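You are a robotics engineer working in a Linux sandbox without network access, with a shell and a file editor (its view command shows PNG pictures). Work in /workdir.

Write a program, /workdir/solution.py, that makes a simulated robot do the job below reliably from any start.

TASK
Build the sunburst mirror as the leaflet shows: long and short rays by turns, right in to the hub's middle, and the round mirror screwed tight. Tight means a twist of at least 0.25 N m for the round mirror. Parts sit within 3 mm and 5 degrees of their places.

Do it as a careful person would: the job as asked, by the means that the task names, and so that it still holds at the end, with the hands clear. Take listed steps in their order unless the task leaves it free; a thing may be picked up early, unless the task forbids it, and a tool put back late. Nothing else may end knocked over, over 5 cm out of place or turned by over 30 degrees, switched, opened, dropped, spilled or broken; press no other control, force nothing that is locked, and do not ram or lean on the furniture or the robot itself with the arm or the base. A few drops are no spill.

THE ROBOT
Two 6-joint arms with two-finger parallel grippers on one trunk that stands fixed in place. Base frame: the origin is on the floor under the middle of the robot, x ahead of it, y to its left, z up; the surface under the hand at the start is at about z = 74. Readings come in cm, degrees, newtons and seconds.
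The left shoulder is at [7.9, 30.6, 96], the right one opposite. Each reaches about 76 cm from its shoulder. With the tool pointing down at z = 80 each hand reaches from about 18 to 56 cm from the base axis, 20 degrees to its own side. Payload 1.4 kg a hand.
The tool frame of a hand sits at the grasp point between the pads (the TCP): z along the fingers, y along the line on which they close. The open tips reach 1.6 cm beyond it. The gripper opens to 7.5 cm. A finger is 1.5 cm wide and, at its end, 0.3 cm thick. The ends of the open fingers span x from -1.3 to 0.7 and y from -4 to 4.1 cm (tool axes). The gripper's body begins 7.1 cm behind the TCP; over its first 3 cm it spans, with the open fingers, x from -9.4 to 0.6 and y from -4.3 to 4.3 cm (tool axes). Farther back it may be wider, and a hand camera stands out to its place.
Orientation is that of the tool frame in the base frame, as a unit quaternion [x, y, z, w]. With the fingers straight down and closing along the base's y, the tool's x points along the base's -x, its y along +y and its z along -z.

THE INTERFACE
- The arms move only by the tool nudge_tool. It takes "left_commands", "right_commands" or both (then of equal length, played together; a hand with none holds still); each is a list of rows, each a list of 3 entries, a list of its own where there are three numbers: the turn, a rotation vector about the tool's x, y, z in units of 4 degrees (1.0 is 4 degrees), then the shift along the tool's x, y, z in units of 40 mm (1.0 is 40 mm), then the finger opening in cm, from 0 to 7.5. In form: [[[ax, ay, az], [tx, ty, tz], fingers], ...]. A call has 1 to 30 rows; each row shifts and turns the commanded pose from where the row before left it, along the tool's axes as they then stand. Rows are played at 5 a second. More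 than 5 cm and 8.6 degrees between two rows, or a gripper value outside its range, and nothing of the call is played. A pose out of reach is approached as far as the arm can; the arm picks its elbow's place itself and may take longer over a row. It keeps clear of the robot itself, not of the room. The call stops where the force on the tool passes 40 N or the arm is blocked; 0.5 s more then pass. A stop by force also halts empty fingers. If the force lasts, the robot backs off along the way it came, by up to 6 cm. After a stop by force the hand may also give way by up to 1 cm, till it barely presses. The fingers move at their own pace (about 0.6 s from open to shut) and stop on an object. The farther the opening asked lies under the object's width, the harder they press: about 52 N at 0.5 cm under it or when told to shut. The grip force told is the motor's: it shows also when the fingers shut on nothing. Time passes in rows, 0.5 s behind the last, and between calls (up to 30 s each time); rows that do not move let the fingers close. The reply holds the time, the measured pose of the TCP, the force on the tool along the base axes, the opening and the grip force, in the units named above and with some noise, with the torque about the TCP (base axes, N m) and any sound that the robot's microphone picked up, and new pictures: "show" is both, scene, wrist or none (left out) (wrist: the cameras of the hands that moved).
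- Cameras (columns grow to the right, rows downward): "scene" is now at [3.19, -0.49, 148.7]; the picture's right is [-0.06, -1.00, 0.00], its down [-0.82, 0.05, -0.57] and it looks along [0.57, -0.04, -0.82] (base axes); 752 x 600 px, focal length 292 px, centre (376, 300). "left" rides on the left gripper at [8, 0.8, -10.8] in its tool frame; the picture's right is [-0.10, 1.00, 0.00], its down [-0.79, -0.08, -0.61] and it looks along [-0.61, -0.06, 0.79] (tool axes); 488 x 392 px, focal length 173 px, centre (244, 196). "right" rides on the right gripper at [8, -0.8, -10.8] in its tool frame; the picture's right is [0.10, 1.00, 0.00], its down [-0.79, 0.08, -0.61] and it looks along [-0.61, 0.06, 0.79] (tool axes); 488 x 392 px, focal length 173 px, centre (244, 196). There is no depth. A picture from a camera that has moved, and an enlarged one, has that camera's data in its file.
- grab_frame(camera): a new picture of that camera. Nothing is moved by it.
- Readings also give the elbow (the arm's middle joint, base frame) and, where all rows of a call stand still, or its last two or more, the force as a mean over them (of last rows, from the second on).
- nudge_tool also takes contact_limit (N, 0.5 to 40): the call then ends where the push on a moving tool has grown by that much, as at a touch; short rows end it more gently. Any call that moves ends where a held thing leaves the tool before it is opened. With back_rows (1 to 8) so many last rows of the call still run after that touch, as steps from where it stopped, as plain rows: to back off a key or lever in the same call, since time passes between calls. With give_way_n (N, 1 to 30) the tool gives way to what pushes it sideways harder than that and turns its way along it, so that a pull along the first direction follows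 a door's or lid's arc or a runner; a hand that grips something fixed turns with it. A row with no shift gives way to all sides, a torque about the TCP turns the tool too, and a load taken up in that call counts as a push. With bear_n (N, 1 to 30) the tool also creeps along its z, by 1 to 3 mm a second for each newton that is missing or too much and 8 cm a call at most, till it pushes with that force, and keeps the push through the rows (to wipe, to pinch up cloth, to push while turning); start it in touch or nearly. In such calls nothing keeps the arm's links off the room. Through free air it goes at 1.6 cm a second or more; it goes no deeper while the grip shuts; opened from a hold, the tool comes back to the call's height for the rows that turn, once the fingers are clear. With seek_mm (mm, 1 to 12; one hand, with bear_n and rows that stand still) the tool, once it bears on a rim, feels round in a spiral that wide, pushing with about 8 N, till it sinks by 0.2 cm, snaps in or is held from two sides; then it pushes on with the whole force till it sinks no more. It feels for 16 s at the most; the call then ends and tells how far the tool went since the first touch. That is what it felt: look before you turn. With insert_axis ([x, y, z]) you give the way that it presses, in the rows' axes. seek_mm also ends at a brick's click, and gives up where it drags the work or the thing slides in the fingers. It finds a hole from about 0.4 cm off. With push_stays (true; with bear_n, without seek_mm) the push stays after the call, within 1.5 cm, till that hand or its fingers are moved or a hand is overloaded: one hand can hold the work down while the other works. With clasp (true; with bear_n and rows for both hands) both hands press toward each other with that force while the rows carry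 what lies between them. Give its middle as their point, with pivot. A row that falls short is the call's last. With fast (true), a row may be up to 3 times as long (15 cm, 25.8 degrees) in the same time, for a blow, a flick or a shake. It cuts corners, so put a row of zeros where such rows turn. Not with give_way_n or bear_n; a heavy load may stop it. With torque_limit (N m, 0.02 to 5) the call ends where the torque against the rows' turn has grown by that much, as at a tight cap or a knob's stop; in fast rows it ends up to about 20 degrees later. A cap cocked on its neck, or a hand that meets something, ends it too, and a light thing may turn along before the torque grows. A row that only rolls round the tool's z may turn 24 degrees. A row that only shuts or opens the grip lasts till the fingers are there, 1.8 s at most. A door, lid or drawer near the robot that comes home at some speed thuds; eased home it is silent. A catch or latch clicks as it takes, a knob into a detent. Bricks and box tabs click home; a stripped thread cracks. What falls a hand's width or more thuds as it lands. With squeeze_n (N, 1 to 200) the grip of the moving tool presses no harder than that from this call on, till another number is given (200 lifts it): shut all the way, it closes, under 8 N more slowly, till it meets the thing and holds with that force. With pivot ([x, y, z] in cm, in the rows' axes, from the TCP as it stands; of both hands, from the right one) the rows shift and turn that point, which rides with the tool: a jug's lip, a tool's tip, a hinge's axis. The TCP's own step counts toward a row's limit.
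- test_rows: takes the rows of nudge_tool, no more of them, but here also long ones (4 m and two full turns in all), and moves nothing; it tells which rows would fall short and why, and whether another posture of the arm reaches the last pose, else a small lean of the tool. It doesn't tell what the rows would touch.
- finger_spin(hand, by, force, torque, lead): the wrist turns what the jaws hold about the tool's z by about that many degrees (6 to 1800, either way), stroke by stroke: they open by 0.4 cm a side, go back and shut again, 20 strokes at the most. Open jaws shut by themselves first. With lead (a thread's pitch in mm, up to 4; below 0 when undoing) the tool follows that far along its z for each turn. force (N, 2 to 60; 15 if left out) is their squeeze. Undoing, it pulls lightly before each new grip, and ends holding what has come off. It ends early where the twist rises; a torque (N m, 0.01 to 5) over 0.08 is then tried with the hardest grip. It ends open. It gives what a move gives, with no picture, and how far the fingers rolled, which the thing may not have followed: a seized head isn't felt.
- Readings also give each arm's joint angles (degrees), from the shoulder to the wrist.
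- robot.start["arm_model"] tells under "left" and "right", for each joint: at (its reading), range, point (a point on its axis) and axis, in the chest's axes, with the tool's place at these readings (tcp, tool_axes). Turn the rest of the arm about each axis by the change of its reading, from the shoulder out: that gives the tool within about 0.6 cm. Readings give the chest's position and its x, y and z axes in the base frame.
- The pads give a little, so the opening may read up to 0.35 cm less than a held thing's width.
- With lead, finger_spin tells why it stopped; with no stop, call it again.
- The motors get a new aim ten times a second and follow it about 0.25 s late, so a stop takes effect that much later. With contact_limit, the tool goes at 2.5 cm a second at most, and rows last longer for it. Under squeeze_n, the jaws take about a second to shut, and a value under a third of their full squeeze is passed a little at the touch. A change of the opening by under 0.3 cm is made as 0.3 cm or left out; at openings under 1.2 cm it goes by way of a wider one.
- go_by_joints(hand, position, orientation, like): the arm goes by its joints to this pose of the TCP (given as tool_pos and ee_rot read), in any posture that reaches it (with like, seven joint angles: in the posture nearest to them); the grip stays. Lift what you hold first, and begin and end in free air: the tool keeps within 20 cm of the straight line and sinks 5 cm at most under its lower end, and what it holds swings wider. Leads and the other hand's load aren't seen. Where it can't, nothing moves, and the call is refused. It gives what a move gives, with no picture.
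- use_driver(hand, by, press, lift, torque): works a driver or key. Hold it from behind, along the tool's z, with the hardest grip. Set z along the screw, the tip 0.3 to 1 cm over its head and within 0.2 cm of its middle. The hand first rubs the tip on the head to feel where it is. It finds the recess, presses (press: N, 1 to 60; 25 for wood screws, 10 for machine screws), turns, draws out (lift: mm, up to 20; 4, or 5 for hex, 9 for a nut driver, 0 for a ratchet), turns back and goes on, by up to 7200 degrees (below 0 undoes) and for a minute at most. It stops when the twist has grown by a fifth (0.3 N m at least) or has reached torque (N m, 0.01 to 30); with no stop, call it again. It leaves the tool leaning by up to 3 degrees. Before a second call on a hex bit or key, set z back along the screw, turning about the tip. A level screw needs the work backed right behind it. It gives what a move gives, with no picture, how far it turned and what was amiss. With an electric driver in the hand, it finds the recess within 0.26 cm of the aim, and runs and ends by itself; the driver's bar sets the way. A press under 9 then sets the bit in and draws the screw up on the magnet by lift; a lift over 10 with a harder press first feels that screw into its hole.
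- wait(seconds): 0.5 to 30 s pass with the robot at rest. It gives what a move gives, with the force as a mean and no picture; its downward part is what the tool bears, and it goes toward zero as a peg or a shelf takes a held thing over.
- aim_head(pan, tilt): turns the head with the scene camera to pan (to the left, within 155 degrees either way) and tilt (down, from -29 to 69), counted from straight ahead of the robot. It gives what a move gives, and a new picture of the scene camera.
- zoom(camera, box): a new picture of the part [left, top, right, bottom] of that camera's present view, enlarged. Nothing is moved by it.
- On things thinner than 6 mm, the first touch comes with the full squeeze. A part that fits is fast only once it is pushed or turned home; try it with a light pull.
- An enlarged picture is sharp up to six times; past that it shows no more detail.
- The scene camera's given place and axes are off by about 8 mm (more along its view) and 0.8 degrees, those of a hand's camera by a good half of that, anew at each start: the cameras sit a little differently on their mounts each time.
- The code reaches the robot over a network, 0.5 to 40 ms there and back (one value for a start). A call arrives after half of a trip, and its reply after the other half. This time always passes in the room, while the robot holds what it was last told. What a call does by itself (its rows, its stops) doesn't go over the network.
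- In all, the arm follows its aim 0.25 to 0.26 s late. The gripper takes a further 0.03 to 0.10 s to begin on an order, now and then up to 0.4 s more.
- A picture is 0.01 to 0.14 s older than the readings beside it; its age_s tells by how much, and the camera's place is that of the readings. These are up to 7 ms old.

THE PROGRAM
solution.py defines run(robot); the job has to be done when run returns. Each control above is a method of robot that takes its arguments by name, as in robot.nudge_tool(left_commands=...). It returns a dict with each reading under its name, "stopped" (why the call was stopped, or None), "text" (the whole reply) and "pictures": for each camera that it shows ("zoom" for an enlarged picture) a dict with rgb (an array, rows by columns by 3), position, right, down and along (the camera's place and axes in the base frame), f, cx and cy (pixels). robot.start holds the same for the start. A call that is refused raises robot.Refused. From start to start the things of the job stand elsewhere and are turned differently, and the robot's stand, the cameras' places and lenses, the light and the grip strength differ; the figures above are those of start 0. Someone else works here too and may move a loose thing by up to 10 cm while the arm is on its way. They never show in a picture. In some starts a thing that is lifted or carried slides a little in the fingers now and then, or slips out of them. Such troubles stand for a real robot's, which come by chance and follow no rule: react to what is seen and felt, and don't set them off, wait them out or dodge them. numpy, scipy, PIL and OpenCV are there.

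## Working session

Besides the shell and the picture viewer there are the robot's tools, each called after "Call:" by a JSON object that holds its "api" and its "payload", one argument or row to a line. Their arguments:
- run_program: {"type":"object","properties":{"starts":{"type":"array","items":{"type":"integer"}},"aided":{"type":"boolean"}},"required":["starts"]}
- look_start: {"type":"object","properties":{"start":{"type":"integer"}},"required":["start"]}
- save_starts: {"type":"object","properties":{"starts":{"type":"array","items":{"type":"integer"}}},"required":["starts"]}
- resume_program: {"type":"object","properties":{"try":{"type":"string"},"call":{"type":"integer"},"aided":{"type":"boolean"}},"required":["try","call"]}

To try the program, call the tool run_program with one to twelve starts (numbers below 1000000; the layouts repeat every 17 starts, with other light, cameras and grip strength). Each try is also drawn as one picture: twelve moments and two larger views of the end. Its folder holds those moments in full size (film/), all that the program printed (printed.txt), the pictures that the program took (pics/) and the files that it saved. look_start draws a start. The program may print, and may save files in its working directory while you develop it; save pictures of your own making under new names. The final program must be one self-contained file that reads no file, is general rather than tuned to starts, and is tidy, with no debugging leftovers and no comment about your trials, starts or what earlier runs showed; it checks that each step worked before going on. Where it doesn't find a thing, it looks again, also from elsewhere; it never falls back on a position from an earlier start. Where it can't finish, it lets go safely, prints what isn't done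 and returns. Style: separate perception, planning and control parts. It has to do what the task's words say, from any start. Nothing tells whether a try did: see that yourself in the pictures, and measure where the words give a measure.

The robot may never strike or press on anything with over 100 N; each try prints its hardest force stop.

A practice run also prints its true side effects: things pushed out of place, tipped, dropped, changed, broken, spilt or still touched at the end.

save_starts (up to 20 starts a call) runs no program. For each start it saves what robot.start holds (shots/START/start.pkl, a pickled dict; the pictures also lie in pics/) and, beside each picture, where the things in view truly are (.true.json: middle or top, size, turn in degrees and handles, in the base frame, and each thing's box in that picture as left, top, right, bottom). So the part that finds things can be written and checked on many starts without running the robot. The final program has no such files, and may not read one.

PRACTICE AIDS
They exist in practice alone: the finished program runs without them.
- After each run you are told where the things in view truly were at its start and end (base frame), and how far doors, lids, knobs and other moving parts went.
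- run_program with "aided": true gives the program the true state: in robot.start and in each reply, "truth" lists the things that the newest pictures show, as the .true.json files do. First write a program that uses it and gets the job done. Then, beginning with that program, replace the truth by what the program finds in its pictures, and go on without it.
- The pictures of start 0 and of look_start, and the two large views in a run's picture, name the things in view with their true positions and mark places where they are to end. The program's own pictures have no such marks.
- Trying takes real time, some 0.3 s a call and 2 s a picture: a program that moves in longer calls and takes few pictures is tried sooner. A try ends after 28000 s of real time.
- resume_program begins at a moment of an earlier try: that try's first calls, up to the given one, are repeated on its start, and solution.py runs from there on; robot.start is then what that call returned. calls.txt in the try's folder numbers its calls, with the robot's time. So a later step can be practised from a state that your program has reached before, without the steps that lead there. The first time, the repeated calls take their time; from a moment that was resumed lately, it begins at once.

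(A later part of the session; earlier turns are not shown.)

```bash
cd /workdir/dev; cat p2b_hand.py p2c_bench.py p2d_track.py
```

```text
# ---------------------------------------------------------------------------
# Perception: the hub and the hand's own fingers
# ---------------------------------------------------------------------------

FINGER_TIP = np.array([0.75, 0.15, 1.3])
FINGER_END = 1.6
PINCH = np.array([0.45, 0.0, 1.55])
FINGER = np.array([[[x, y, z] for x in xs for y in (-0.08, thick)] for z, xs, thick in (
    (FINGER_END, (0.1, 0.7), 0.35), (-0.6, (-1.7, 0.1), 1.05), (-4.6, (-5.5, -0.4), 3.3), (-7.1, (-8.0, -0.6), 3.3))])
PALM = np.array([[x, y, z] for x in (-9.4, 0.6) for y in (-4.8, 4.8) for z in (-7.1, -10.0)])


def sample(image, pixels):
    return cv2.remap(image, (pixels - 0.5).astype(np.float32), None, cv2.INTER_LINEAR,
                     borderMode=cv2.BORDER_REPLICATE)


def hand_mask(view, tool, opening):
    """The pixels of a hand's picture that show the hand itself."""
    mask = np.zeros(view.rgb.shape[:2], np.uint8)
    finger = FINGER + [0.0, opening / 2, 0.0]
    for body in [part.reshape(-1, 3) * [1, side, 1] for part in (finger[:2], finger[1:]) for side in (1, -1)] + [PALM]:
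        pixels = np.clip(view.project(carry(tool, body)), -20000, 20000)
        cv2.fillConvexPoly(mask, cv2.convexHull(pixels.astype(np.int32)), 1)
    return mask


def same_slots(hub, like):
    """The hub's pose, turned by whole slots to come nearest to the other pose."""
    return hub @ turn(z=round(yaw_of(inverse(hub) @ like) / SLOT_STEP) * SLOT_STEP)


def on_table(pose):
    return shift(pose[0, 3], pose[1, 3], TABLE) @ turn(z=yaw_of(pose))


def seek_hub(view, guess, radius, turns):
    """Coarse pose of the hub near the guess, from its dark teeth and lighter slots, and a score."""
    colour = cv2.GaussianBlur(view.rgb.astype(np.float32), (0, 0), 1.0) + 3.0
    brown = np.clip(np.log(colour[..., 0] * colour[..., 2] / colour[..., 1] ** 2), -0.35, 0.15)
    toothy = brown - 0.3 * np.log(colour.mean(2))
    line = np.arange(-radius, radius + 0.1, 0.25)
    shifts = np.array([[x, y, 0.0] for x in line for y in line])
    best = (-1.0, guess)
    for yaw in turns:
        teeth, slots = (
            view.project(carry(guess, shifts[:, None] + np.concatenate([ring(r, z, SLOTS, a) for r in (4.9, 5.6, 6.3)])))
            for z, a in ((TOOTH_TOP, yaw + SLOT_STEP / 2), (1.2, yaw)))
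        score = np.clip(sample(toothy, teeth) - sample(toothy, slots), -0.3, 0.3).mean(1)
        if score.max() > best[0]:
            best = (float(score.max()), guess @ shift(*shifts[score.argmax()]) @ turn(z=yaw))
    return best


def find_hub(view, guess, radius, filled=None, least=0.7):
    """The hub within the radius of the guess, however it is turned; None if it isn't seen."""
    for height in (0.0, 0.8, -0.8, 1.6, -1.6):
        coarse = seek_hub(view, shift(z=height) @ guess, radius, np.arange(-4, 5) * SLOT_STEP / 9)[1]
        fit = fit_pose([view], HubModel(filled), coarse, [1, 1, 1, 2, 2, 4], [0.5, 0.4, 0.3, 0.3, 0.2, 0.2, 0.1, 0.06, 0.06])
        if fit.support > least and fit.count > 50:
            fit.pose = same_slots(fit.pose, guess)
            return fit
    return None


def find_fingertips(views, tool, opening):
    """Lines of sight, in the camera's axes, to both fingertips; the views share one zoom."""
    light = np.array([v.smooth.max(2) for v in views])
    backdrop = np.percentile(light, 70, axis=0)
    view, sights = views[0], []
    for side in (-1, 1):
        tip = view.project(carry(tool, (FINGER_TIP + [0, opening / 2, 0]) * [1, side, 1]))
        half = int(0.08 * view.f)
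        left, top = (tip - half).astype(int)
        window = cv2.resize(backdrop[top:top + 2 * half, left:left + 2 * half], None, fx=4, fy=4,
                            interpolation=cv2.INTER_CUBIC)
        dark, bright = np.percentile(window, [2, 50])
        labels = cv2.connectedComponents((window < (dark + bright) / 2).astype(np.uint8))[1]
        rows, columns = np.nonzero(labels == np.bincount(labels[-1], minlength=2)[1:].argmax() + 1)
        if len(rows) == 0 or rows.min() == 0 or bright < 1.7 * dark:
            return None
        end = rows <= rows.min() + 0.016 * view.f
        pixel = np.array([left + (columns[end].mean() + 0.5) / 4, top + rows.min() / 4])
        sights.append(view.sight(pixel) @ view.pose[:3, :3])
    return np.array(sights)


# ---------------------------------------------------------------------------
# Perception: what lies where on the table
# ---------------------------------------------------------------------------

CELL = 0.25
GRID_CORNER = np.array([8.0, -70.0])
GRID_SHAPE = (336, 560)
COUNTS = {"long": SLOTS // 2, "short": SLOTS // 2, "plate": 1, "mirror": 1}
NAMES = {"long": "long ray", "short": "short ray", "plate": "pearl plate", "mirror": "round mirror"}


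def cell_of(points):
    """Column and row of the table's grid; rows run along x and columns along y."""
    return ((np.asarray(points)[..., :2] - GRID_CORNER) / CELL)[..., ::-1]


def place_at(column, row, height):
    return np.array([*(GRID_CORNER + np.array([row, column]) * CELL), height])


def lookup(grid, points):
    cells = np.clip(np.round(cell_of(points)).astype(int), 0, np.array(GRID_SHAPE[::-1]) - 1)
    return grid[cells[..., 1], cells[..., 0]]


def paint(grid, centre, radius, value):
    cv2.circle(grid, np.round(4 * cell_of(centre)).astype(int).tolist(), round(4 * radius / CELL), float(value), -1, shift=2)


def grown(grid, margin):
    """The grid with its high values spread by the margin, or its low ones if that is negative."""
    size = 2 * round(abs(margin) / CELL) + 1
    disc = cv2.getStructuringElement(cv2.MORPH_ELLIPSE, (size, size))
    return cv2.dilate(grid, disc) if margin > 0 else cv2.erode(grid, disc)


def lying(kind, middle, yaw, floor):
    """The pose in which a ray with this middle and yaw comes to rest on the floor."""
    model = RAYS[kind]
    blunt, along = middle - heading(yaw) * model.length / 2, model.bulk[:, 0]
    least = lookup(floor, blunt + np.outer(along, heading(yaw))) + model.bulk[:, 4]
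    pitches = np.arange(-0.3, 0.3, 0.005)
    heights = (least - np.outer(pitches, along)).max(1)
    best = np.argmin(heights + pitches * 0.58 * model.length)
    return shift(*blunt[:2], heights[best]) @ turn(z=yaw) @ turn(y=-math.degrees(pitches[best]))


def resting(model, middle, floor):
    """The pose in which a round part with this middle comes to rest on the floor."""
    spread = np.concatenate([ring(share * model.radius, 0.0, 16) for share in (0.2, 0.4, 0.6, 0.8, 0.95)])
    pitches = np.concatenate([ring(size, 0.0, 24) for size in np.arange(0.0, 0.3, 0.02)])
    heights = (lookup(floor, middle + spread) - pitches @ spread.T).max(1)
    x, y, _ = np.degrees(pitches[heights.argmin()])
    return shift(*middle[:2], heights.min()) @ turn(y, -x)


class Part:
    """A part of the job. exact: a close look gave its pose. tried: the styles in which it was sought."""

    def __init__(self, kind, pose):
        self.kind, self.pose = kind, pose
        self.exact, self.tried = False, []

    @property
    def model(self):
        return MODELS[self.kind]

    @property
    def core(self):
        return carry(self.pose, self.model.bulk[:, :3])

    def overlaps(self, other):
        """Whether the other part is of this kind and takes up much the same room."""
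        gaps = np.linalg.norm(self.core[:, None, :2] - other.core[:, :2], axis=2)
        return other.kind == self.kind and (gaps.min(1) < 0.9).mean() > 0.4

    def recall(self, earlier):
        """Takes over what was learnt about this part if it still lies as before."""
        for other in earlier:
            if other.kind == self.kind and np.abs(other.core - self.core)[:, :2].max() < 1.2:
                self.tried = other.tried
                if other.exact:
                    self.pose, self.exact = other.pose, True


class Relief:
    """The heights of the ground and of the parts on it."""

    def __init__(self, ground, parts, margin=0.0):
        discs = [(*place[:2], place[2] + rise, radius) for part in parts
                 for place, (radius, rise) in zip(part.core, part.model.bulk[:, 3:])]
        heights = np.zeros_like(ground)
        for disc in sorted(discs, key=lambda disc: disc[2]):
            paint(heights, disc[:2], disc[3], disc[2])
        self.heights = grown(np.maximum(heights, ground), margin)

    def clearance(self, points):
        return float((points[:, 2] - lookup(self.heights, points)).min())

    def overlap(self, points):
        """About how many of the points lie in something."""
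        return float(np.clip((lookup(self.heights, points) - points[:, 2]) / 0.5, 0.0, 1.0).sum())


class Bench:
    """What is known of the table: its ground, the hub with what sits on it, and the loose parts."""

    def __init__(self):
        self.table = np.zeros(GRID_SHAPE, bool)
        self.floor = np.full(GRID_SHAPE, TABLE, np.float32)
        self.ground = self.floor.copy()
        self.hub = None
        self.filled = {}
        self.stacked = []
        self.loose = []
        self.tight = False

    def built(self):
        """The hub and all that sits on it."""
        seated = [Part(kind, self.hub.pose @ slot_pose(slot)) for slot, kind in self.filled.items()]
        return [self.hub] + seated + self.stacked if self.hub else []

    def parts(self):
        return self.built() + self.loose

    def loose_of(self, kind):
        return [part for part in self.loose if part.kind == kind]

    def lacking(self, kind):
        """How many parts of this kind have yet to go on the hub."""
        return COUNTS[kind] - sum(part.kind == kind for part in self.built())

    def next_kind(self):
        return next((kind for kind in COUNTS if self.lacking(kind) > 0), None)

    def slot_choices(self, kind):
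        """The sets of free slots that this kind of ray may fill: long and short go by turns."""
        starts = {(slot + (other != kind)) % 2 for slot, other in self.filled.items()} or {0, 1}
        return [[slot for slot in range(start, SLOTS, 2) if slot not in self.filled] for start in sorted(starts)]


# ---------------------------------------------------------------------------
# Perception: close looks with a hand's camera
# ---------------------------------------------------------------------------

WIDE = (0.7, 0.5, 0.4, 0.3, 0.2, 0.1, 0.06, 0.06)
NARROW = (0.2, 0.15, 0.1, 0.06, 0.06)
WIDEST_GAP = 0.22
MIRROR_SEAT = 2.4
STACK_HEIGHTS = {"plate": (PLATE_SEAT,), "mirror": (MIRROR_SEAT, 2.7, 3.0)}


def outline_points(part, margin):
    """Points round a part, to aim a camera by."""
    points = carry(part.pose, part.model.hull)
    return np.concatenate([points + offset for offset in np.r_[np.eye(3), -np.eye(3)] * margin])


def levelled(pose):
    """The pose of a round part, set level if it is nearly so."""
    return pose if tilt_of(pose) > 4.5 else shift(*place_of(pose))


def locate_ray(view, ray):
    """Fits a lying ray to a close view. It may lie rolled, or higher than thought, on other parts."""
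    pivot, doubt = (ray.model.length / 2, 0.0, 0.0), [0.5, 0.5, 0.3, 2.0, 1.5, 2.0]
    moves = moves_about(pivot, np.linspace(-1.3, 1.3, 14), np.linspace(-1.3, 1.3, 14), np.linspace(-6.0, 6.0, 7))
    middle = upright(ray.pose) @ shift(*pivot)

    def guesses():
        for rise, pitch in ((0.0, 0.0), (0.5, 0.0), (-0.5, 0.0), (0.5, 7.0), (0.5, -7.0), (1.1, 0.0), (1.0, 14.0), (1.0, -14.0)):
            pose = shift(z=rise) @ middle @ turn(y=pitch) @ inverse(shift(*pivot))
            for roll in (0.0, 45.0):
                yield scan(view, ray.model, pose @ turn(x=roll), turn(x=-roll) @ moves @ turn(x=roll), 0.2)

    return best_fit(view, ray.model, guesses(), doubt, (0.3,) + NARROW, None, pivot, 0.86)


def locate_disc(view, part):
    """Fits the lying plate or mirror to a close view."""
    guesses = [shift(x, y, z) @ part.pose for z in (0.0, -0.8, 0.8) for x in (0.0, -0.7, 0.7) for y in (0.0, -0.7, 0.7)]
    fit = best_fit(view, part.model, guesses, [1.0, 1.0, 0.4, 3.0, 3.0, 0.01], WIDE, enough=0.85)
    fit.pose = levelled(fit.pose)
    return fit


def locate_held_ray(view, kind, tool, held):
    """Fits the ray in the fingers; where it doesn't fit as it was taken, it may have slid."""
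    guess = tool @ held
    pivot = carry(inverse(held), PINCH - [0.0, 0.0, 0.5]) * [1, 0, 0]
    guesses = [guess @ shift(x) for x in (0.0, -0.3, 0.3)]
    fit = best_fit(view, RAYS[kind], guesses, [0.3, 0.1, 0.1, 0.5, 0.7, 0.5], NARROW, None, pivot)
    if fit.support < 0.72:
        about = shift(*pivot)
        guesses = [guess @ about @ shift(x, 0.0, z) @ turn(y=pitch) @ inverse(about)
                   for x in (0.0, -0.6, 0.6, -1.2, 1.2) for z in (0.0, -0.4) for pitch in (0.0, -6.0, 6.0, 14.0)]
        slid = best_fit(view, RAYS[kind], guesses, [0.5, 0.1, 0.25, 1.0, 3.0, 0.5], WIDE[2:], None, pivot)
        fit = slid if slid.support > fit.support + 0.15 else fit
    return fit


def locate_held_disc(view, model, tool, held):
    """Fits the plate or the mirror in the fingers."""
    doubt = [0.3, 0.3, 0.2, 1.5, 1.5, 0.01]
    fit = fit_pose([view], model, tool @ held, doubt, (0.4, 0.3) + NARROW)
    if fit.support < 0.75:
        guesses = [tool @ shift(x, 0.0, z) @ shift(*PINCH) @ turn(y=pitch) @ shift(*-PINCH) @ held
                   for x in (0.0, -0.6, 0.6) for z in (0.0, 0.5) for pitch in (0.0, -7.0, 7.0)]
        fit = best_fit(view, model, guesses + [fit.pose], [0.5, 0.5, 0.3, 3.0, 3.0, 0.01], WIDE[1:])
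    return fit


def locate_seated_ray(view, hub, slot, kind, hidden):
    """Fits a ray that should lie in this slot; it may stand off the middle."""
    back = inverse(hub)

    def sunk(points, eye):
        local = carry(back, points)
        return (np.hypot(local[:, 0], local[:, 1]) < HUB_RADIUS + 0.4) & (local[:, 2] < TOOTH_TOP) | hidden(points, eye)

    guesses = [hub @ slot_pose(slot) @ shift(gap) for gap in (0.0, 0.3, 0.7)]
    return best_fit(view, RAYS[kind], guesses, [0.4, 0.06, 0.04, 1.0, 0.3, 1.0], NARROW, sunk)


def sits_right(view, hub, slot, kind, cover=()):
    """Whether the view shows the ray flat in this slot and right in to the hub's middle."""
    fit = locate_seated_ray(view, hub, slot, kind, shadows_of(cover))
    off = twist(inverse(hub @ slot_pose(slot)) @ fit.pose)
    note("    seat", slot, kind, off, fit.support, fit.count)  #dbg
    return fit.support > 0.55 and off[0] < WIDEST_GAP + 0.08 * len(cover) and abs(off[5]) < 3.0


def find_stacked(view, hub, kind):
    """A list of the plate or the mirror if the view shows it on the stud, else an empty one."""
    guesses = [hub @ shift(z=height) for height in STACK_HEIGHTS[kind]]
    fit = best_fit(view, MODELS[kind], guesses, [0.15, 0.15, 0.1, 1.0, 1.0, 0.01], (0.3,) + NARROW)
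    off = twist(inverse(hub) @ fit.pose)
    note("    stacked", kind, off, fit.support, fit.count)  #dbg
    level = norm(off[3:5]) < 4.0 and off[2] < max(STACK_HEIGHTS[kind]) + 0.3
    found = fit.support > 0.55 and norm(off[:2]) < 0.3 and level
    return [Part(kind, shift(*place_of(hub)[:2], TABLE + off[2]))] if found else []


def locate_hub(view, pose, filled, hidden=None):
    """Fits the hub, with the rays that it holds, to a close view."""
    model = HubModel(filled)
    fit = fit_pose([view], model, pose, [0.5, 0.5, 0.2, 0.6, 0.6, 2.0], (0.5, 0.3, 0.2, 0.1, 0.06, 0.06), hidden)
    if fit.support < 0.75:
        guesses = [pose @ shift(x, y, z) for x in (0.0, -0.7, 0.7) for y in (0.0, -0.7, 0.7) for z in (-0.3, 0.3)]
        fit = best_fit(view, model, guesses + [fit.pose], [0.7, 0.7, 0.4, 1.0, 1.0, 2.0], WIDE[1:], hidden)
    return fit


def locate_turned_hub(view, pose, filled, hidden):
    """Fits the hub under the plate when it may have turned by any angle."""
    model, doubt = HubModel(filled), [0.5, 0.5, 0.2, 0.6, 0.6, 3.0]
    fit = fit_pose([view], model, pose, doubt, WIDE[1:], hidden)
    if fit.support < 0.8:
        guesses = [pose @ turn(z=share * SLOT_STEP) for share in np.arange(-6, 6) / 6.0]
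        fit = best_fit(view, model, guesses, doubt, WIDE, hidden)
    return fit


def follow_hub(view, pose, filled, hidden):
    """Corrects the pose of the hub when little of it but its rays shows."""
    guesses = [pose @ shift(*offset) for offset in np.r_[np.zeros((1, 3)), ring(0.25, 0.0, 4)]]
    return best_fit(view, HubModel(filled), guesses, [0.25, 0.25, 0.08, 0.25, 0.25, 0.3], (0.25,) + NARROW, hidden)
```

```bash
cd /workdir/dev; cat p2e_survey.py p3_kin.py p3b_calib.py
```

```text
# ---------------------------------------------------------------------------
# Perception: the survey of the table
# ---------------------------------------------------------------------------

MAT_TOP, RACK_TOP, SIGN_TOP, TALLEST = 74.8, 75.4, 77.6, 101.0
MAP_LEVEL, FARTHEST = RACK_TOP, 80.0
STAMP = np.indices((65, 65)).transpose(1, 2, 0) * CELL - 32 * CELL


def ramp(values, low, high):
    return np.clip((values - low) / (high - low), 0.0, 1.0).astype(np.float32)


def filtered(grid, stamp):
    return cv2.filter2D(grid, -1, stamp.astype(np.float32), borderType=cv2.BORDER_CONSTANT)


def mean_of(cells):
    """A stamp that takes the mean over these of its cells."""
    return cells / cells.sum()


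def band(inner, outer, centre=(0.0, 0.0)):
    radius = np.linalg.norm(STAMP - centre, axis=2)
    return (radius >= inner) & (radius <= outer)


def cleaned(cells, radius):
    """The cells without the specks and lines that are narrower than twice the radius."""
    return grown(grown(cells.astype(np.uint8), -radius), radius) > 0


def widened(cells, margin):
    return grown(cells.astype(np.uint8), margin) > 0


def peaks(score, least, count):
    """Column and row of the highest peaks, at least 1.5 cm apart."""
    rows, columns = np.nonzero((score >= grown(score, 1.5)) & (score > least))
    return [(columns[k], rows[k]) for k in np.argsort(-score[rows, columns])[:count]]


def box_round(cells):
    return cv2.minAreaRect(np.argwhere(cells)[:, ::-1].astype(np.float32))


class Survey:
    """The table as seen from above, put together from one or more views, by its colours."""

    def __init__(self, views, earlier=None):
        self.views = views
        grid = np.dstack([*(np.indices(GRID_SHAPE) * CELL + GRID_CORNER[:, None, None]), np.full(GRID_SHAPE, MAP_LEVEL)])
        colours, self.seen = np.zeros((*GRID_SHAPE, 3), np.float32), np.zeros(GRID_SHAPE, bool)
        for view in views:
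            pixels = view.project(grid)
            shown = view.shows(pixels)
            colours[shown] = view.colours(pixels)[shown]
            self.seen |= shown
        logs = np.log(colours + 4.0)
        tones = np.dstack([logs[..., 0] - logs[..., 1], logs[..., 2] - logs[..., 1], np.log(colours.mean(2) + 4.0)])
        woody = self.seen & (tones[..., 1] < -0.12) & (tones[..., 1] > -0.6) & (tones[..., 0] > 0.0)
        red, blue, light = (tones - np.median(tones[woody], axis=0)).transpose(2, 0, 1)
        grey = ramp(blue, 0.1, 0.2) * ramp(red, -0.45, -0.3) * self.seen
        self.gold = ramp(-blue, 0.2, 0.45) * ramp(red, -0.2, -0.1)
        self.teal = ramp(-red, 0.35, 0.6)
        self.brown = ramp(red, 0.0, 0.1) * ramp(-light, 0.25, 0.5) * (1.0 - self.gold)
        self.silver = grey * ramp(light, -0.5, -0.25)
        self.slate = (grey > 0.5) & (light < -0.28)
        self.wood = (np.abs(red) < 0.13) & (np.abs(blue) < 0.13) & (light > -0.9) & (light < 0.45) & self.seen
        self.dbg = (red, blue, light, colours)  #dbg
        if earlier is None:
            self.map_table()
            self.map_floor([])
        else:
            self.field, self.floor = earlier.field & self.seen, earlier.floor

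    def view_of(self, place):
        return min(self.views, key=lambda v: np.abs(v.project(place) / v.size - 0.5).max())

    def along_sight(self, place, height):
        """Where a thing that shows at this place of the map is, if it has this height."""
        eye = self.view_of(place).eye
        return eye + (place - eye) * (height - eye[2]) / (place[2] - eye[2])

    def footprint(self, parts, margin):
        """The cells of the map that show these parts."""
        covered = np.zeros(GRID_SHAPE, np.uint8)
        for part in parts:
            for place, (radius, rise) in zip(part.core, part.model.bulk[:, 3:]):
                for level in (0.0, rise):
                    paint(covered, self.along_sight(place + [0.0, 0.0, level], MAP_LEVEL), radius + margin, 1)
        return covered > 0

    def map_table(self):
        """Marks the table's top and, as the place to search, all of it but the leaflet."""
        wood = cleaned(self.wood, 0.5)
        middle = wood[:, round(cell_of([0.0, -40.0])[0]):round(cell_of([0.0, 40.0])[0])]
        self.front = int(np.percentile(middle.argmax(0), 25)) + 2
        self.table = np.maximum.accumulate(wood, axis=0)
        self.table[:self.front] = False
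        count, labels = cv2.connectedComponents(cleaned(widened(self.table & ~wood, 0.5), 2.75).astype(np.uint8))
        patches = [labels == label for label in range(1, count)]
        paper = np.any([patch & (patch.sum() * CELL ** 2 > 400.0) & (self.slate[patch].mean() < 0.15) for patch in patches], 0)
        self.paper = np.maximum.accumulate(paper, axis=0)
        self.field = ~widened(self.paper, 1.5)
        self.field[:max(self.front - 4, 0)] = False
        self.field[round(cell_of([FARTHEST, 0.0])[1]):] = False

    def map_floor(self, parts):
        """Marks the heights of mats and racks, and where the signs stand."""
        free = ~self.footprint(parts, 0.8) & self.field
        free[:self.front + 2] = False
        slate = cleaned(self.slate & free, 0.5)
        count, labels = cv2.connectedComponents(widened(slate, 4.0).astype(np.uint8))
        self.floor, self.signs = np.full(GRID_SHAPE, TABLE, np.float32), np.zeros(GRID_SHAPE, np.uint8)
        for label in range(1, count):
            box = box_round((labels == label) & slate)
            if 18.0 < min(box[1]) * CELL and max(box[1]) * CELL < 40.0:
                corners = np.array([self.along_sight(place_at(*c, MAP_LEVEL), MAT_TOP) for c in cv2.boxPoints(box)])
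                mat = cv2.fillConvexPoly(np.zeros(GRID_SHAPE, np.uint8), np.round(cell_of(corners)).astype(np.int32), 1)
                self.floor[mat > 0] = MAT_TOP
                rails = cleaned(self.wood & free & widened(mat, -1.0), 0.25)
                if rails.any() and min(box_round(rails)[1]) * CELL < 9.0:
                    cv2.fillConvexPoly(self.floor, np.round(cv2.boxPoints(box_round(rails))).astype(np.int32), RACK_TOP)
                ends = cell_of(corners[np.argsort(corners[:, 0])[2:]] + [0.6, 0.0, 0.0])
                cv2.line(self.signs, *np.round(ends).astype(int).tolist(), 1, 2)

    def ground(self, parts):
        """The heights of all but these parts; an unknown thing counts as high as it can be."""
        known = self.wood | ~self.seen | self.footprint(parts, 0.8) | (grown(self.floor, 1.0) > TABLE)
        unknown = widened(widened(cleaned(self.table & ~known, 0.75) | self.paper, 1.5), -1.5)
        ground, depth = np.where(self.signs > 0, np.float32(SIGN_TOP), self.floor), np.zeros(GRID_SHAPE[1], np.float32)
        for row, present in zip(ground, unknown):
            depth = (depth + CELL) * present
            np.maximum(row, np.minimum(TABLE + 4.0 * depth, TALLEST), out=row)
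        return ground

    def hub_places(self):
        """The places that look most like the hub's ring of teeth."""
        score = filtered(self.brown, mean_of(band(4.4, 6.4)) - mean_of(band(0.0, 3.0) | band(7.6, 8.0)))
        return [self.along_sight(place_at(*cell, MAP_LEVEL), TABLE + TOOTH_TOP) - [0.0, 0.0, TOOTH_TOP]
                for cell in peaks(score * self.field, 0.12, 2)]

    def kind_at(self, pose):
        """The kind of ray whose ball shows where it would be if the ray had this pose; None if neither."""
        for kind, colour in (("short", self.teal), ("long", self.silver)):
            if lookup(colour, self.along_sight(carry(pose, RAYS[kind].ball), MAP_LEVEL) + ring(0.5, 0.0, 6)).mean() > 0.4:
                return kind
        return None

    def find_discs(self, kind, known, floor):
        """A list of the plate or the mirror where it rests on the floor; empty if it isn't seen."""
        model, free = MODELS[kind], self.field & ~self.footprint([part for part in known if part.kind == "short"], 0.3)
        if kind == "plate":
            score = filtered(self.silver, mean_of(band(3.2, 6.4)) - mean_of(band(7.3, 8.0)))
        else:
            score = filtered(self.gold * free, mean_of(band(2.2, 3.2)) - mean_of(band(0.0, 1.8) | band(3.8, 4.5)))
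        options = []
        for column, row in peaks(score * self.field, 0.45 if kind == "plate" else 0.12, 3):
            spot = place_at(column, row, MAP_LEVEL)
            middle = self.along_sight(spot, lookup(floor, spot) + 0.6 * model.height)
            guesses = [resting(model, middle + offset, floor) for offset in np.r_[np.zeros((1, 3)), ring(0.7, 0.0, 4)]]
            fit = best_fit(self.view_of(spot), model, guesses, [1.0, 1.0, 0.02, 4.0, 4.0, 0.01], WIDE)
            options.append((fit.support + score[row, column], fit.pose))
            note("  disc", kind, spot[:2], score[row, column], fit.support, tilt_of(fit.pose))  #dbg
        merit, pose = max(options, key=lambda pair: pair[0], default=(0.0, None))
        return [Part(kind, levelled(pose))] if merit > 0.8 else []

    def ray_scores(self, kind, free):
        """For each cell, how well a ray with its middle there suits the colours, and its yaw."""
        length, yaws, scores = RAY_LENGTH[kind], np.arange(0.0, 360.0, 6.0), []
        bar_colour, ball_colour = (self.gold, self.teal) if kind == "short" else (self.silver, self.silver)
        for yaw in yaws:
            along, across = STAMP @ heading(yaw)[:2] + length / 2, np.abs(STAMP @ heading(yaw + 90.0)[:2])
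            beside, centre = (along > 0.0) & (along < length - 2 * BALL), heading(yaw)[:2] * (length / 2 - BALL)
            bar = filtered(bar_colour * free, mean_of(beside & (across < 0.5)) - mean_of(beside & (np.abs(across - 1.35) < 0.3)))
            ball = filtered(ball_colour * free, mean_of(band(0.0, BALL, centre) & (across > 0.5))
                            - mean_of(band(1.6, 2.1, centre) & ((along > length - BALL) | (across > 1.2))))
            scores.append(0.6 * bar + 0.4 * ball - np.maximum(0.3 - np.minimum(bar, ball), 0.0))
        return np.max(scores, 0), yaws[np.argmax(scores, 0)]

    def find_rays(self, kind, count, known, floor):
        """Up to so many rays of this kind that rest on the floor, apart from the known parts."""
        score, yaws = self.ray_scores(kind, ~self.footprint([part for part in known if part.kind in (kind, "plate")], 0.1))
        model, middle, rays = RAYS[kind], (RAY_LENGTH[kind] / 2, 0.0, 0.0), []
        moves = moves_about(middle, np.linspace(-0.8, 0.8, 11), np.linspace(-0.45, 0.45, 7), np.linspace(-4.5, 4.5, 7))
        note("  scores", kind, np.array([score[r, c] for c, r in peaks(score * self.field, 0.3, count + 3)]))  #dbg
        for column, row in peaks(score * self.field, 0.6, count + 6):
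            spot, yaw = place_at(column, row, MAP_LEVEL), yaws[row, column]
            level = carry(lying(kind, spot, yaw, floor), middle)[2] + 0.3 * (kind == "long")
            pose = scan(self.view_of(spot), model, lying(kind, self.along_sight(spot, level), yaw, floor), moves, 0.15)
            ray = Part(kind, lying(kind, carry(pose, middle), yaw_of(pose), floor))
            if len(rays) < count and not any(ray.overlaps(other) for other in rays + known):
                rays.append(ray)
        return rays

    def find_loose(self, bench):
        """Adds to the bench those of its missing parts that are seen."""
        floor = Relief(self.floor, bench.built()).heights
        for kind in ("plate", "long", "short", "mirror"):
            count = bench.lacking(kind) - len(bench.loose_of(kind))
            if count > 0 and kind in RAYS:
                bench.loose += self.find_rays(kind, count, bench.parts(), floor)
            elif count > 0:
                bench.loose += self.find_discs(kind, bench.parts(), floor)


# ---------------------------------------------------------------------------
# Planning: the arm's kinematics and paths
# ---------------------------------------------------------------------------

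SIDES = {"left": 1.0, "right": -1.0}
UPPER_ARM, FOREARM, WRIST = 26.4, math.hypot(24.5, 6.0), 7.4
FOREARM_BEND = bearing((24.5, 6.0))
HAND = turn(y=90.0) @ shift(4.395, 0.0, 16.625)
HAND_BACK = inverse(HAND)
DOWN = turn(y=180.0)
JOINT_LOW = np.array([-135.0, -70.0, 32.0, -83.0, -80.0, -113.0])
JOINT_HIGH = np.array([135.0, 105.0, 160.0, 83.0, 80.0, 113.0])


def arm_root(side):
    return np.array([6.0, 30.0 * SIDES[side], 96.0])


def to_polar(joints):
    """Swing, reach and height of the wrist, pitch, tilt and roll of the hand."""
    pitch = joints[1] + joints[2] + joints[3]
    links = ((UPPER_ARM, joints[1]), (FOREARM, joints[1] + joints[2] - FOREARM_BEND), (WRIST, pitch))
    reach = 2.0 + sum(length * sind(angle) for length, angle in links)
    height = sum(length * cosd(angle) for length, angle in links)
    return np.array([joints[0], reach, height, pitch, joints[4], joints[5]])


def from_polar(polar):
    """The joints for a polar pose. Beyond the arm's reach the elbow comes out straight."""
    swing, reach, height, pitch, tilt, roll = polar
    r, z = reach - 2.0 - WRIST * sind(pitch), height - WRIST * cosd(pitch)
    cosine = (r * r + z * z - UPPER_ARM ** 2 - FOREARM ** 2) / (2 * UPPER_ARM * FOREARM)
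    bend = math.degrees(math.acos(max(-1.0, min(1.0, cosine))))
    shoulder = bearing((z, r)) - bearing((UPPER_ARM + FOREARM * cosd(bend), FOREARM * sind(bend)))
    elbow = bend + FOREARM_BEND
    return np.array([swing, shoulder, elbow, pitch - shoulder - elbow, tilt, roll])


def tool_pose(side, joints):
    swing, reach, height, pitch, tilt, roll = to_polar(joints)
    wrist = shift(*arm_root(side)) @ turn(z=swing) @ shift(reach, 0.0, height)
    return wrist @ turn(y=pitch - 90.0) @ turn(z=tilt) @ turn(x=roll) @ HAND


def arm_joints(side, pose):
    wrist = pose @ HAND_BACK
    offset = place_of(wrist) - arm_root(side)
    swing = bearing(offset)
    axes = turn(z=-swing) @ wrist
    pitch = (bearing((axes[0, 0], -axes[2, 0])) + 90.0) % 360.0
    tilt = math.degrees(math.asin(max(-1.0, min(1.0, axes[1, 0]))))
    roll = bearing((axes[1, 1], -axes[1, 2]))
    return from_polar([swing, math.hypot(offset[0], offset[1]), offset[2], pitch, tilt, roll])


def elbow_place(side, joints):
    reach = 2.0 + UPPER_ARM * sind(joints[1])
    return arm_root(side) + reach * heading(joints[0]) + [0.0, 0.0, UPPER_ARM * cosd(joints[1])]


def joint_room(joints):
    """Degrees left to the nearest joint limit; negative if the pose can't be taken."""
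    return float(np.minimum(joints - JOINT_LOW, JOINT_HIGH - joints).min())


def slopes(function, values, step=0.01):
    """A function's value and its derivatives by each of the values."""
    base = function(values)
    return base, np.array([function(values + step * e) - base for e in np.eye(len(values))]).T / step


def read_joints(side, reply):
    """The joint readings, refined with the finer readings of tool and elbow."""
    told, sign = reply[side + "_joint angles"], -SIDES[side]
    rough = np.array([sign * told[0], told[1], told[3], told[4], sign * (90.0 - told[5]), sign * told[6]])
    tool = shift(*reply[side + "_tool_pos"])
    tool[:3, :3] = Rotation.from_quat(reply[side + "_ee_rot"]).as_matrix()

    def misfit(joints):
        off = twist(inverse(tool) @ tool_pose(side, joints))
        elbow = elbow_place(side, joints) - reply[side + "_elbow"]
        return np.r_[(joints - rough) / 0.03, off[:3] / 0.01, off[3:] / 0.04, elbow / 0.01]

    error, slope = slopes(misfit, rough)
    return rough - np.linalg.lstsq(slope, error, rcond=None)[0]


def eased(count):
    """Shares of a way for so many rows, starting and ending slowly."""
    speed = np.minimum(np.minimum(np.arange(count), np.arange(count)[::-1]) + 1.0, 3.0)
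    return np.cumsum(speed) / speed.sum()


def sampled(side, joints_at, pace):
    """Joints along a way, at most pace cm and twice as many degrees apart."""
    poses = [tool_pose(side, joints_at(t)) for t in np.linspace(0.0, 1.0, 9)]
    steps = [twist(inverse(a) @ b) for a, b in zip(poses, poses[1:])]
    rows = 8 * max(max(norm(s[:3]), norm(s[3:]) / 2.1) for s in steps) / pace
    return [joints_at(t) for t in eased(math.ceil(rows + min(rows, 2.0)) or 1)]


def swing_path(side, start, goal, pace):
    a, b = to_polar(start), to_polar(goal)
    return sampled(side, lambda t: from_polar(a + t * (b - a)), pace)


def straight_path(side, start, goal, pace, pivot=(0.0, 0.0, 0.0)):
    """The pivot, a point of the tool, goes straight while the tool turns evenly about it."""
    a, b = (tool_pose(side, joints) @ shift(*pivot) for joints in (start, goal))
    run, spin = place_of(b) - place_of(a), twist(inverse(a) @ b)[3:]
    back = inverse(shift(*pivot))
    return sampled(side, lambda t: arm_joints(side, shift(*run * t) @ a @ turn(*spin * t) @ back), pace)


def camera_pose(picture):
    pose = shift(*picture["position"])
    axes = np.array([picture["right"], picture["down"], picture["along"]]).T
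    pose[:3, :3] = Rotation.from_matrix(axes).as_matrix()
    return pose


# ---------------------------------------------------------------------------
# Perception: where the arms and cameras truly are
# ---------------------------------------------------------------------------


class Calibration:
    """The errors of arms and cameras, found from pictures of the hub and the fingertips.

    The unknowns are joint offsets and base pose of each arm, the mount of each
    camera, and place and turn of the hub for each spell in which it lay still.
    """

    OFFSETS = {"left": slice(0, 6), "right": slice(6, 12)}
    BASES = {"left": slice(12, 18), "right": slice(18, 24)}
    MOUNTS = {"left": slice(24, 30), "right": slice(30, 36), "scene": slice(36, 42)}
    DOUBT = np.r_[[2.0] * 12, ([0.4] * 3 + [0.7] * 3) * 2, [0.35] * 12, 0.5, 0.5, 0.8, [0.5] * 3]

    def __init__(self, told):
        self.told = told
        self.values = np.zeros(len(self.DOUBT))
        self.spells = 0
        self.sightings = []
        self.tips = {}

    def offsets(self, side):
        return self.values[self.OFFSETS[side]]

    def base(self, side):
        root = shift(*arm_root(side))
        return root @ from_twist(self.values[self.BASES[side]]) @ inverse(root)

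    def tool(self, side, joints):
        """The true pose of the tool at these joint readings."""
        return self.base(side) @ tool_pose(side, joints + self.offsets(side))

    def joints(self, side, pose):
        """The joint readings at which the tool truly has this pose."""
        return arm_joints(side, inverse(self.base(side)) @ pose) - self.offsets(side)

    def mount(self, camera):
        return self.told[camera] @ from_twist(self.values[self.MOUNTS[camera]])

    def camera(self, camera, joints=None):
        return self.mount(camera) if camera == "scene" else self.tool(camera, joints) @ self.mount(camera)

    def hub(self, spell=-1):
        x, y, yaw = self.values[len(self.DOUBT):].reshape(-1, 3)[spell]
        return shift(x, y, TABLE) @ turn(z=yaw)

    def begin_spell(self, hub):
        self.values = np.r_[self.values, hub[:2, 3], yaw_of(hub)]
        self.spells += 1

    def drop_spell(self):
        self.values = self.values[:-3]
        self.spells -= 1
        self.sightings = [sighting for sighting in self.sightings if sighting[-1] < self.spells]

    def add(self, camera, joints, view, fit):
        noise = np.hypot(fit.spread, [0.06, 0.06, 0.06, 0.2, 0.2, 0.2])
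        self.sightings.append((camera, joints, inverse(view.pose) @ fit.pose, noise, self.spells - 1))

    def misfits(self, values):
        trial = copy.copy(self)
        trial.values = values
        rows = [values[:len(self.DOUBT)] / self.DOUBT]
        for camera, joints, seen, noise, spell in self.sightings:
            hub = trial.hub(spell)
            rows.append(twist(inverse(same_slots(trial.camera(camera, joints) @ seen, hub)) @ hub) / noise)
        for side, (sights, opening) in self.tips.items():
            tips = (FINGER_TIP + [0, opening / 2, 0]) * [[1, -1, 1], [1, 1, 1]]
            rows.append(np.ravel(unit(carry(inverse(trial.mount(side)), tips)) - sights) / 0.002)
        return np.concatenate(rows)

    def solve(self):
        for _ in range(2):
            error, slope = slopes(self.misfits, self.values)
            step = np.zeros(len(self.values))
            trust = np.ones(len(error))
            for _ in range(6):
                step = np.linalg.lstsq(slope * trust[:, None], -error * trust, rcond=None)[0]
                trust = 1.0 / np.sqrt(1.0 + ((error + slope @ step) / 3.0) ** 2)
                trust[:len(self.DOUBT)] = 1.0
            self.values = self.values + step
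```

```bash
cd /workdir/dev; cat p3c_plan.py
```

```text
# ---------------------------------------------------------------------------
# Planning: room on the table, grasps and the order of the work
# ---------------------------------------------------------------------------

LEANS = (0.0, 8.0, 15.0, 21.0, 26.0, 31.0, -10.0, -20.0)
FAR_LEANS = LEANS + (38.0, 45.0, -30.0, -40.0)
MIRROR_LEANS = (15.0, 22.0, 29.0)
SUN_RADIUS = BOSS_RADIUS + RAY_LENGTH["long"]
STUD_GRIP = np.array([0.1, 0.0, FINGER_END - 1.0])
GRIP_ALONG = {"long": (4.8, 4.8), "short": (4.3, 4.7)}
DISC_GRIPS = {"plate": (3.2, 1.05), "mirror": (7.4, 5.7)}
NEVER = 1000.0


def hand_points(opening):
    """Points on the fingers, the palm and the camera, in the tool's frame."""
    finger = np.concatenate([low + share * (high - low) for low, high in zip(FINGER, FINGER[1:])
                             for share in (0.0, 0.25, 0.5, 0.75)])
    finger = finger + [0.0, opening / 2 + 0.05, 0.0]
    palm = [[x, y, -7.1] for x in np.linspace(-9.4, 0.6, 6) for y in np.linspace(-4.5, 4.5, 5)]
    rails = [[x, y, z] for x in (-9.0, -4.5, 0.0) for y in (-6.0, 6.0) for z in (-9.5, -16.0)]
    camera = [[x, y, z] for x, z in ((6.4, -9.4), (8.1, -10.7), (9.8, -12.0), (8.0, -15.0)) for y in (-3.0, 0.0, 3.0)]
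    return np.concatenate([finger, finger * [1, -1, 1], palm, rails, camera])


def hand_sweep(opening, width):
    """Points that the hand passes as it comes in with this opening and shuts to this width."""
    return np.concatenate([hand_points(width)] + [hand_points(opening) - [0.0, 0.0, back] for back in (0.0, 1.2, 2.4)])


def ray_hold(kind, reverse, lean, depth=0.5):
    """The tool's pose in the frame of a held ray. Unless reversed, the camera faces the blunt end."""
    return (shift(GRIP_ALONG[kind][reverse], 0.0, -depth) @ turn(z=180.0 * reverse) @ DOWN
            @ turn(y=-lean) @ shift(*-PINCH))


def plate_hold(sense, lean):
    """The tool's pose in the frame of the plate, with one finger inside its rim."""
    return shift(6.1, 0.0, 0.6) @ turn(z=90.0 * sense) @ DOWN @ turn(y=-lean) @ shift(*-PINCH + [0.5, 0.0, 0.0])


def mirror_hold(lean):
    """The tool's pose in the frame of the mirror. A lean keeps the wrist still while the hand turns."""
    return shift(z=0.92) @ DOWN @ turn(y=-lean) @ shift(-0.12, 0.0, -1.05)


def posture(side, point, local, pitch, tilt, roll):
    """The tool's pose with these wrist angles that brings its local point to the given point."""
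    swing = bearing(point - arm_root(side))
    for _ in range(6):
        axes = turn(z=swing) @ turn(y=pitch - 90.0) @ turn(z=tilt) @ turn(x=roll) @ HAND
        axes[:3, 3] = 0.0
        pose = shift(*point) @ axes @ inverse(shift(*local))
        swing = bearing(place_of(pose @ HAND_BACK) - arm_root(side))
    return pose


def raised(joints, rise, farthest=60.0):
    """The joints with the wrist so much higher, and drawn in as far as that takes."""
    polar = to_polar(joints)
    polar[1:3] = min(polar[1], farthest), polar[2] + rise
    while rise > 0 and polar[1] > 20.0 and from_polar(polar)[2] < JOINT_LOW[2]:
        polar[1] -= 0.25
    return from_polar(polar)


class Grasp:
    """A way to take a part: the arm, its style of hold, the tool's pose in the part's frame."""

    def __init__(self, side, style, hold, cost, opening, sway=0.0, yaw=0.0):
        self.side, self.style, self.hold, self.cost, self.opening = side, style, hold, cost, opening
        self.sway, self.yaw = sway, yaw

    def pose(self, part):
        rest = upright(part.pose) if part.kind in RAYS else part.pose
        return rest @ turn(z=self.yaw) @ turn(x=self.sway) @ self.hold


class Planner:
    """Chooses grasps, places and ways that the arms can reach and that leave the hands room."""

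    def __init__(self, calibration, bench):
        self.calibration, self.bench = calibration, bench
        self.spot = None
        self.tried = []

    def relief(self, without=(), margin=0.0):
        return Relief(self.bench.ground, [p for p in self.bench.parts() if p not in without], margin)

    def strain(self, side, pose):
        room = joint_room(self.calibration.joints(side, pose))
        return NEVER if room < 2.0 else 0.2 * max(0.0, 12.0 - room)

    def route(self, side, start, goal, body, without=()):
        """The lowest way between two postures on which the body's points stay well clear."""
        relief = self.relief(without, 1.5)
        lowest = [carry(self.calibration.tool(side, joints), body)[:, 2].min() for joints in (start, goal)]
        for farthest in (60.0, 45.0, 35.0):
            for level in np.arange(min(lowest), max(*lowest, TABLE + 12.0) + 1.0):
                ends = [raised(joints, max(0.0, level - low), farthest) for joints, low in zip((start, goal), lowest)]
                middle = swing_path(side, *ends, 3.3)
                if all(relief.clearance(carry(self.calibration.tool(side, j), body)) > 1.5 for j in middle):
                    return swing_path(side, start, ends[0], 2.2) + middle + swing_path(side, ends[1], goal, 2.2)
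        return None

    def viewpoint(self, side, target, body, roll, distance=19.0, tilt=0.0, steepest=180.0):
        """The most upright pose from which the hand's camera sees the target beyond the fingers."""
        local = place_of(self.calibration.mount(side)) + distance * unit([-0.15, 0.0, 1.0])
        relief = self.relief(margin=1.0)
        for pitch in np.arange(steepest, 115.0, -5.0):
            pose = posture(side, target, local, pitch, tilt, roll)
            if self.strain(side, pose) < NEVER and relief.clearance(carry(pose, body)) > 1.5:
                return pose
        return None

    def in_zone(self, points, spot, margin=0.0):
        """Whether any point lies where the rays will be or on the hub's way to this spot."""
        way = np.linspace(place_of(self.bench.hub.pose), spot, 10)
        gaps = np.linalg.norm(points[:, None, :2] - way[:, :2], axis=2) - margin
        return gaps[:, -1].min() < SUN_RADIUS + 0.6 or gaps.min() < (SUN_RADIUS if self.bench.filled else HUB_RADIUS) + 0.6

    def in_the_way(self, spot):
        return [part for part in self.bench.loose if self.in_zone(carry(part.pose, part.model.hull), spot)]

    def choose_spot(self):
        """Sets where the hub is to lie, with room for the rays and near both arms; True if it must move."""
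        bench, here = self.bench, place_of(self.bench.hub.pose)
        edge, things = (cv2.distanceTransform(cells.astype(np.uint8), cv2.DIST_L2, 0) * CELL
                        for cells in (bench.table | (bench.ground > TABLE), bench.ground <= TABLE))
        room = np.minimum(edge - SUN_RADIUS + BALL, things - SUN_RADIUS)

        def far(place):
            return max(45.0, *(flat_distance(place, arm_root(side)) for side in SIDES))

        def cost(place):
            crowded = 6.0 * max(0.0, 1.5 - lookup(room, place)) + 0.7 * len(self.in_the_way(place))
            return far(place) + crowded + 0.05 * flat_distance(place, here)

        places = [np.array([x, y, TABLE]) for x in np.arange(34.0, 56.0, 0.5) for y in np.arange(-14.0, 14.0, 0.5)]
        enough = min(1.5, max(lookup(room, place) for place in places)) - 0.5
        best = min((place for place in places if lookup(room, place) >= enough), key=cost)
        if bench.filled:
            stays = far(here) < 56.0 and (lookup(room, here) > -0.3 or not bench.lacking("long"))
        else:
            stays = far(here) < max(far(best), 48.0) + 1.2 and lookup(room, here) > enough - 0.4
        note("spot", here, lookup(room, here), far(here), best, lookup(room, best), far(best), stays)  #dbg
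        self.spot = here if stays else best
        return not stays

    def drag(self):
        """The arm and the first and last pose of its tool that draw the hub by its stud to the spot."""
        hub, relief, hand, best = self.bench.hub, self.relief([self.bench.hub], 0.5), hand_points(3.0), (NEVER, None)
        move = shift(*(self.spot - place_of(hub.pose)) * [1, 1, 0])
        for side, roll, pitch in itertools.product(SIDES, range(-100, 101, 10), range(180, 125, -5)):
            first = posture(side, carry(hub.pose, [0.0, 0.0, STUD_TOP]), STUD_GRIP, pitch, 0.0, roll)
            cost = (180 - pitch) * (1.0 + abs(sind(roll))) / 5.0
            for pose in (first, move @ first, shift(z=3.5) @ first) if cost < best[0] else ():
                cost += self.strain(side, pose) + NEVER * (relief.clearance(carry(pose, hand)) < 0.0)
            best = min(best, (cost, (side, first, move @ first)), key=lambda option: option[0])
        return best[1]

    @staticmethod
    def styles(part, leans=LEANS):
        near = [side for side in SIDES if flat_distance(place_of(part.pose), arm_root(side)) < 80.0]
        return list(itertools.product(near, (False, True), leans))

    def crowding(self, without):
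        """A measure of how much a hand that comes in along its fingers and shuts would touch."""
        cores, plain, roomy = (self.relief(without, margin) for margin in (-0.5, 0.0, 0.5))

        def measure(tool, sweep):
            points = carry(tool, sweep)
            if cores.clearance(points) < -0.3 or roomy.clearance(points[sweep[:, 2] < -4.0]) < 0.0:
                return NEVER
            return 0.8 * plain.overlap(points) + 0.15 * roomy.overlap(points)

        return measure

    def ray_grasps(self, ray, styles, most_sway):
        """The best grasp in each style that can take the ray where it lies."""
        pose, grasps = upright(ray.pose), []
        if self.relief([ray], -0.25).clearance(ray.core) < -1.0:
            return grasps
        crowding, sweeps = self.crowding([ray]), {opening: hand_sweep(opening, 1.2) for opening in (3.6, 2.6, 2.1)}
        sways = [0.0] + [s * a for a in np.arange(7.0, most_sway + 0.1, 7.0) for s in (1, -1)]
        for style in styles:
            side, reverse, lean = style
            best = Grasp(side, None, None, NEVER, None)
            again = sum(1.0 + 2.0 * (other[:2] == style[:2]) + 2.0 * (other == style) for other in ray.tried)
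            for sway, depth in itertools.product(sways, (0.5, 0.2, -0.1)):
                skew = abs(wrap(roll_of(ray.pose) - sway, 90.0))
                cost = again + 1.5 * reverse + (lean / 18.0) ** 2 + (sway / 10.0) ** 2 + 8.0 * (0.5 - depth) ** 2 + max(0.0, skew - 27.0)
                if cost < best.cost:
                    hold = ray_hold(ray.kind, reverse, lean, depth)
                    tool = pose @ turn(x=sway) @ hold
                    cost += self.strain(side, tool)
                    for opening, sweep in sweeps.items():
                        total = cost + (3.6 - opening) ** 2
                        total += crowding(tool, sweep) if total < best.cost else 0.0
                        if total < best.cost:
                            best = Grasp(side, style, hold, total, opening, sway)
            if best.cost < NEVER:
                grasps.append(best)
        return grasps

    def grasp_again(self, part, grasp):
        """The grasp of the same style that suits the part's new pose; None if there is none."""
        if part.kind not in RAYS:
            return grasp
        return next(iter(self.ray_grasps(part, [grasp.style], max(21.0, abs(grasp.sway) + 7.0))), None)

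    def easiest_grasp(self, parts):
        """The part and the grasp that are best for just moving one of these parts; None if none can be taken."""
        options = [(part, grasp) for part in parts for grasp in (
            self.ray_grasps(part, self.styles(part, FAR_LEANS), 42.0) if part.kind in RAYS else self.disc_grasps(part))]
        return min(options, key=lambda option: option[1].cost, default=None)

    def slot_costs(self, kind, slots, styles, without):
        """For each style and slot, how hard it is to put a ray in."""
        relief, hand, costs = self.relief(without), hand_points(2.4), {}
        around = self.relief([self.bench.hub, *without], 0.5)
        for slot in slots:
            pose = self.bench.hub.pose @ slot_pose(slot)
            free = around.clearance(carry(pose @ shift(0.3, 0.0, 0.3), RAYS[kind].hull[8:])) > 0.0
            for style in styles:
                tool = pose @ shift(0.4, 0.0, 0.2) @ ray_hold(kind, *style[1:])
                cost = self.strain(style[0], shift(z=1.5) @ tool) + 4.0 * self.tried.count((style, slot))
                clear = free and cost < NEVER and relief.clearance(carry(tool, hand)) > 0.0
                costs[style, slot] = cost if clear else NEVER
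        return costs

    def next_ray(self, kind, most_sway=21.0):
        """The ray to put in next, with its grasp and slot; None if none can go in as it lies."""
        rays = self.bench.loose_of(kind)
        grasps = [self.ray_grasps(ray, self.styles(ray), most_sway) for ray in rays]
        styles = {grasp.style for found in grasps for grasp in found}
        best = (math.inf, None)
        for slots in self.bench.slot_choices(kind) if styles else ():
            costs = self.slot_costs(kind, slots, styles, rays)
            options = [[min(((g.cost + costs[g.style, slot], g) for g in found), key=lambda o: o[0], default=(NEVER, None))
                        for slot in slots] for found in grasps]
            table = np.array([[min(cost, NEVER) for cost, _ in row] for row in options])
            rows, columns = linear_sum_assignment(table)
            pairs = [(r, c) for r, c in zip(rows, columns) if table[r, c] < NEVER]
            for r, c in sorted(pairs, key=lambda pair: self.urgency(rays[pair[0]]) + table[pair]):
                grasp, total = options[r][c][1], table[rows, columns].sum()
                if total < best[0] and min(self.slot_costs(kind, [slots[c]], [grasp.style], [rays[r]]).values()) < NEVER:
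                    best = (total, (rays[r], grasp, slots[c]))
        return best[1]

    def resting_place(self, side, load):
        """The poses of tool and part that lay the held part on free ground where it is easy to take again."""
        bench, relief, hand = self.bench, self.relief(margin=2.0), hand_points(7.4 if load.kind == "mirror" else 2.6)
        free = widened(bench.table, -2.0) & (relief.heights < np.minimum(grown(bench.floor, -1.5), MAT_TOP) + 0.1)
        held, again, rolls = load.pose, [inverse(load.pose)], (0.0,)
        if load.kind in RAYS:
            held = held @ turn(x=90.0 * round(roll_of(DOWN @ held) / -90.0))
            again = [ray_hold(load.kind, *style) for style in ((False, 0.0), (False, 26.0), (True, 0.0))]
            rolls = (0.0, 15.0, -15.0)
        best = (NEVER, None)
        for reach, swing, yaw in itertools.product(range(22, 52, 3), range(-80, 81, 6), range(0, 360, 30)):
            place = arm_root(side) + reach * heading(swing)
            if not lookup(free, place):
                continue
            pose = shift(*place[:2], lookup(bench.floor, place)) @ turn(z=yaw)
            pose = lying(load.kind, place, yaw, bench.floor) if load.kind in RAYS else pose
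            hull = carry(pose, load.model.hull)
            if lookup(free, hull).all() and not self.in_zone(hull, self.spot, 2.0):
                later = sum(min(self.strain(side, pose @ hold), 6.0) for hold in again) + abs(reach - 36.0) / 10.0
                later += flat_distance(place, self.spot) / 30.0
                for roll in rolls if later < best[0] else ():
                    tool = shift(z=0.3) @ pose @ turn(x=roll) @ inverse(held)
                    cost = later + self.strain(side, tool) + (roll / 15.0) ** 2 + (tilt_of(tool) / 25.0) ** 2
                    if cost < best[0] and relief.clearance(carry(tool, hand)) > -0.15:
                        best = (cost, (tool, pose))
        return best[1]

    def best_yaw(self, side, pose, hold, sweep, without=()):
        """The cost and the yaw, about the axis of a round part at this pose, that suit the hold best."""
        relief, options = self.relief(without, 0.5), []
        for yaw in range(0, 360, 10):
            tool = pose @ turn(z=yaw) @ hold
            joints, points = self.calibration.joints(side, tool), carry(tool, sweep)
            cost = self.strain(side, tool) + self.strain(side, shift(z=2.0) @ tool) + to_polar(joints)[1] / 20.0 + abs(joints[5]) / 100.0
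            options.append((cost + relief.overlap(points) + NEVER * (relief.clearance(points[sweep[:, 2] < -4.0]) < 0.0), yaw))
        return min(options)

    def disc_grasps(self, part, goal=None):
        """The grasps, best first, that can take the plate or the mirror and bring it to the goal."""
        opening, width = DISC_GRIPS[part.kind]
        sweep, grasps = hand_sweep(opening, width), []
        if part.kind == "plate":
            holds = {(sense, lean): plate_hold(sense, lean) for sense in (1, -1) for lean in (0.0, 12.0, 24.0)}
        else:
            holds = {(1, lean): mirror_hold(lean) for lean in MIRROR_LEANS}
        for side, (style, hold) in itertools.product(SIDES, holds.items()):
            cost, yaw = self.best_yaw(side, part.pose, hold, sweep, [part])
            if cost < NEVER and goal is not None:
                cost += self.best_yaw(side, goal, hold, hand_points(width), [part])[0]
            cost += (style[1] / 10.0) ** 2 + 3.0 * part.tried.count((side, *style))
            grasps.append(Grasp(side, (side, *style), hold, cost, opening, yaw=yaw))
        return sorted((grasp for grasp in grasps if grasp.cost < NEVER), key=lambda grasp: grasp.cost)

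    def stroke(self, side, centre, holds):
        """Which of the holds gives the mirror the widest turn, with its first and last yaw."""
        ahead, options = bearing(centre - arm_root(side)), []
        for hold, half in itertools.product(holds, range(95, 10, -5)):
            tools = [shift(*centre) @ turn(z=ahead + share * half) @ hold for share in (-1.0, -0.5, 0.0, 0.5, 1.0)]
            if min(joint_room(self.calibration.joints(side, tool)) for tool in tools) > 6.0:
                options.append((half - 2.0 * tilt_of(hold), hold, ahead + half, ahead - half))
        return max(options, key=lambda option: option[0])[1:] if options else None

    def urgency(self, ray):
        """Lower for rays that lie near the hub or on top of others, which go first."""
        middle = carry(ray.pose, ray.model.ball / 2)
        return -20.0 * (flat_distance(middle, place_of(self.bench.hub.pose)) < 21.0) - 10.0 * (middle[2] > TABLE + 2.6)
```

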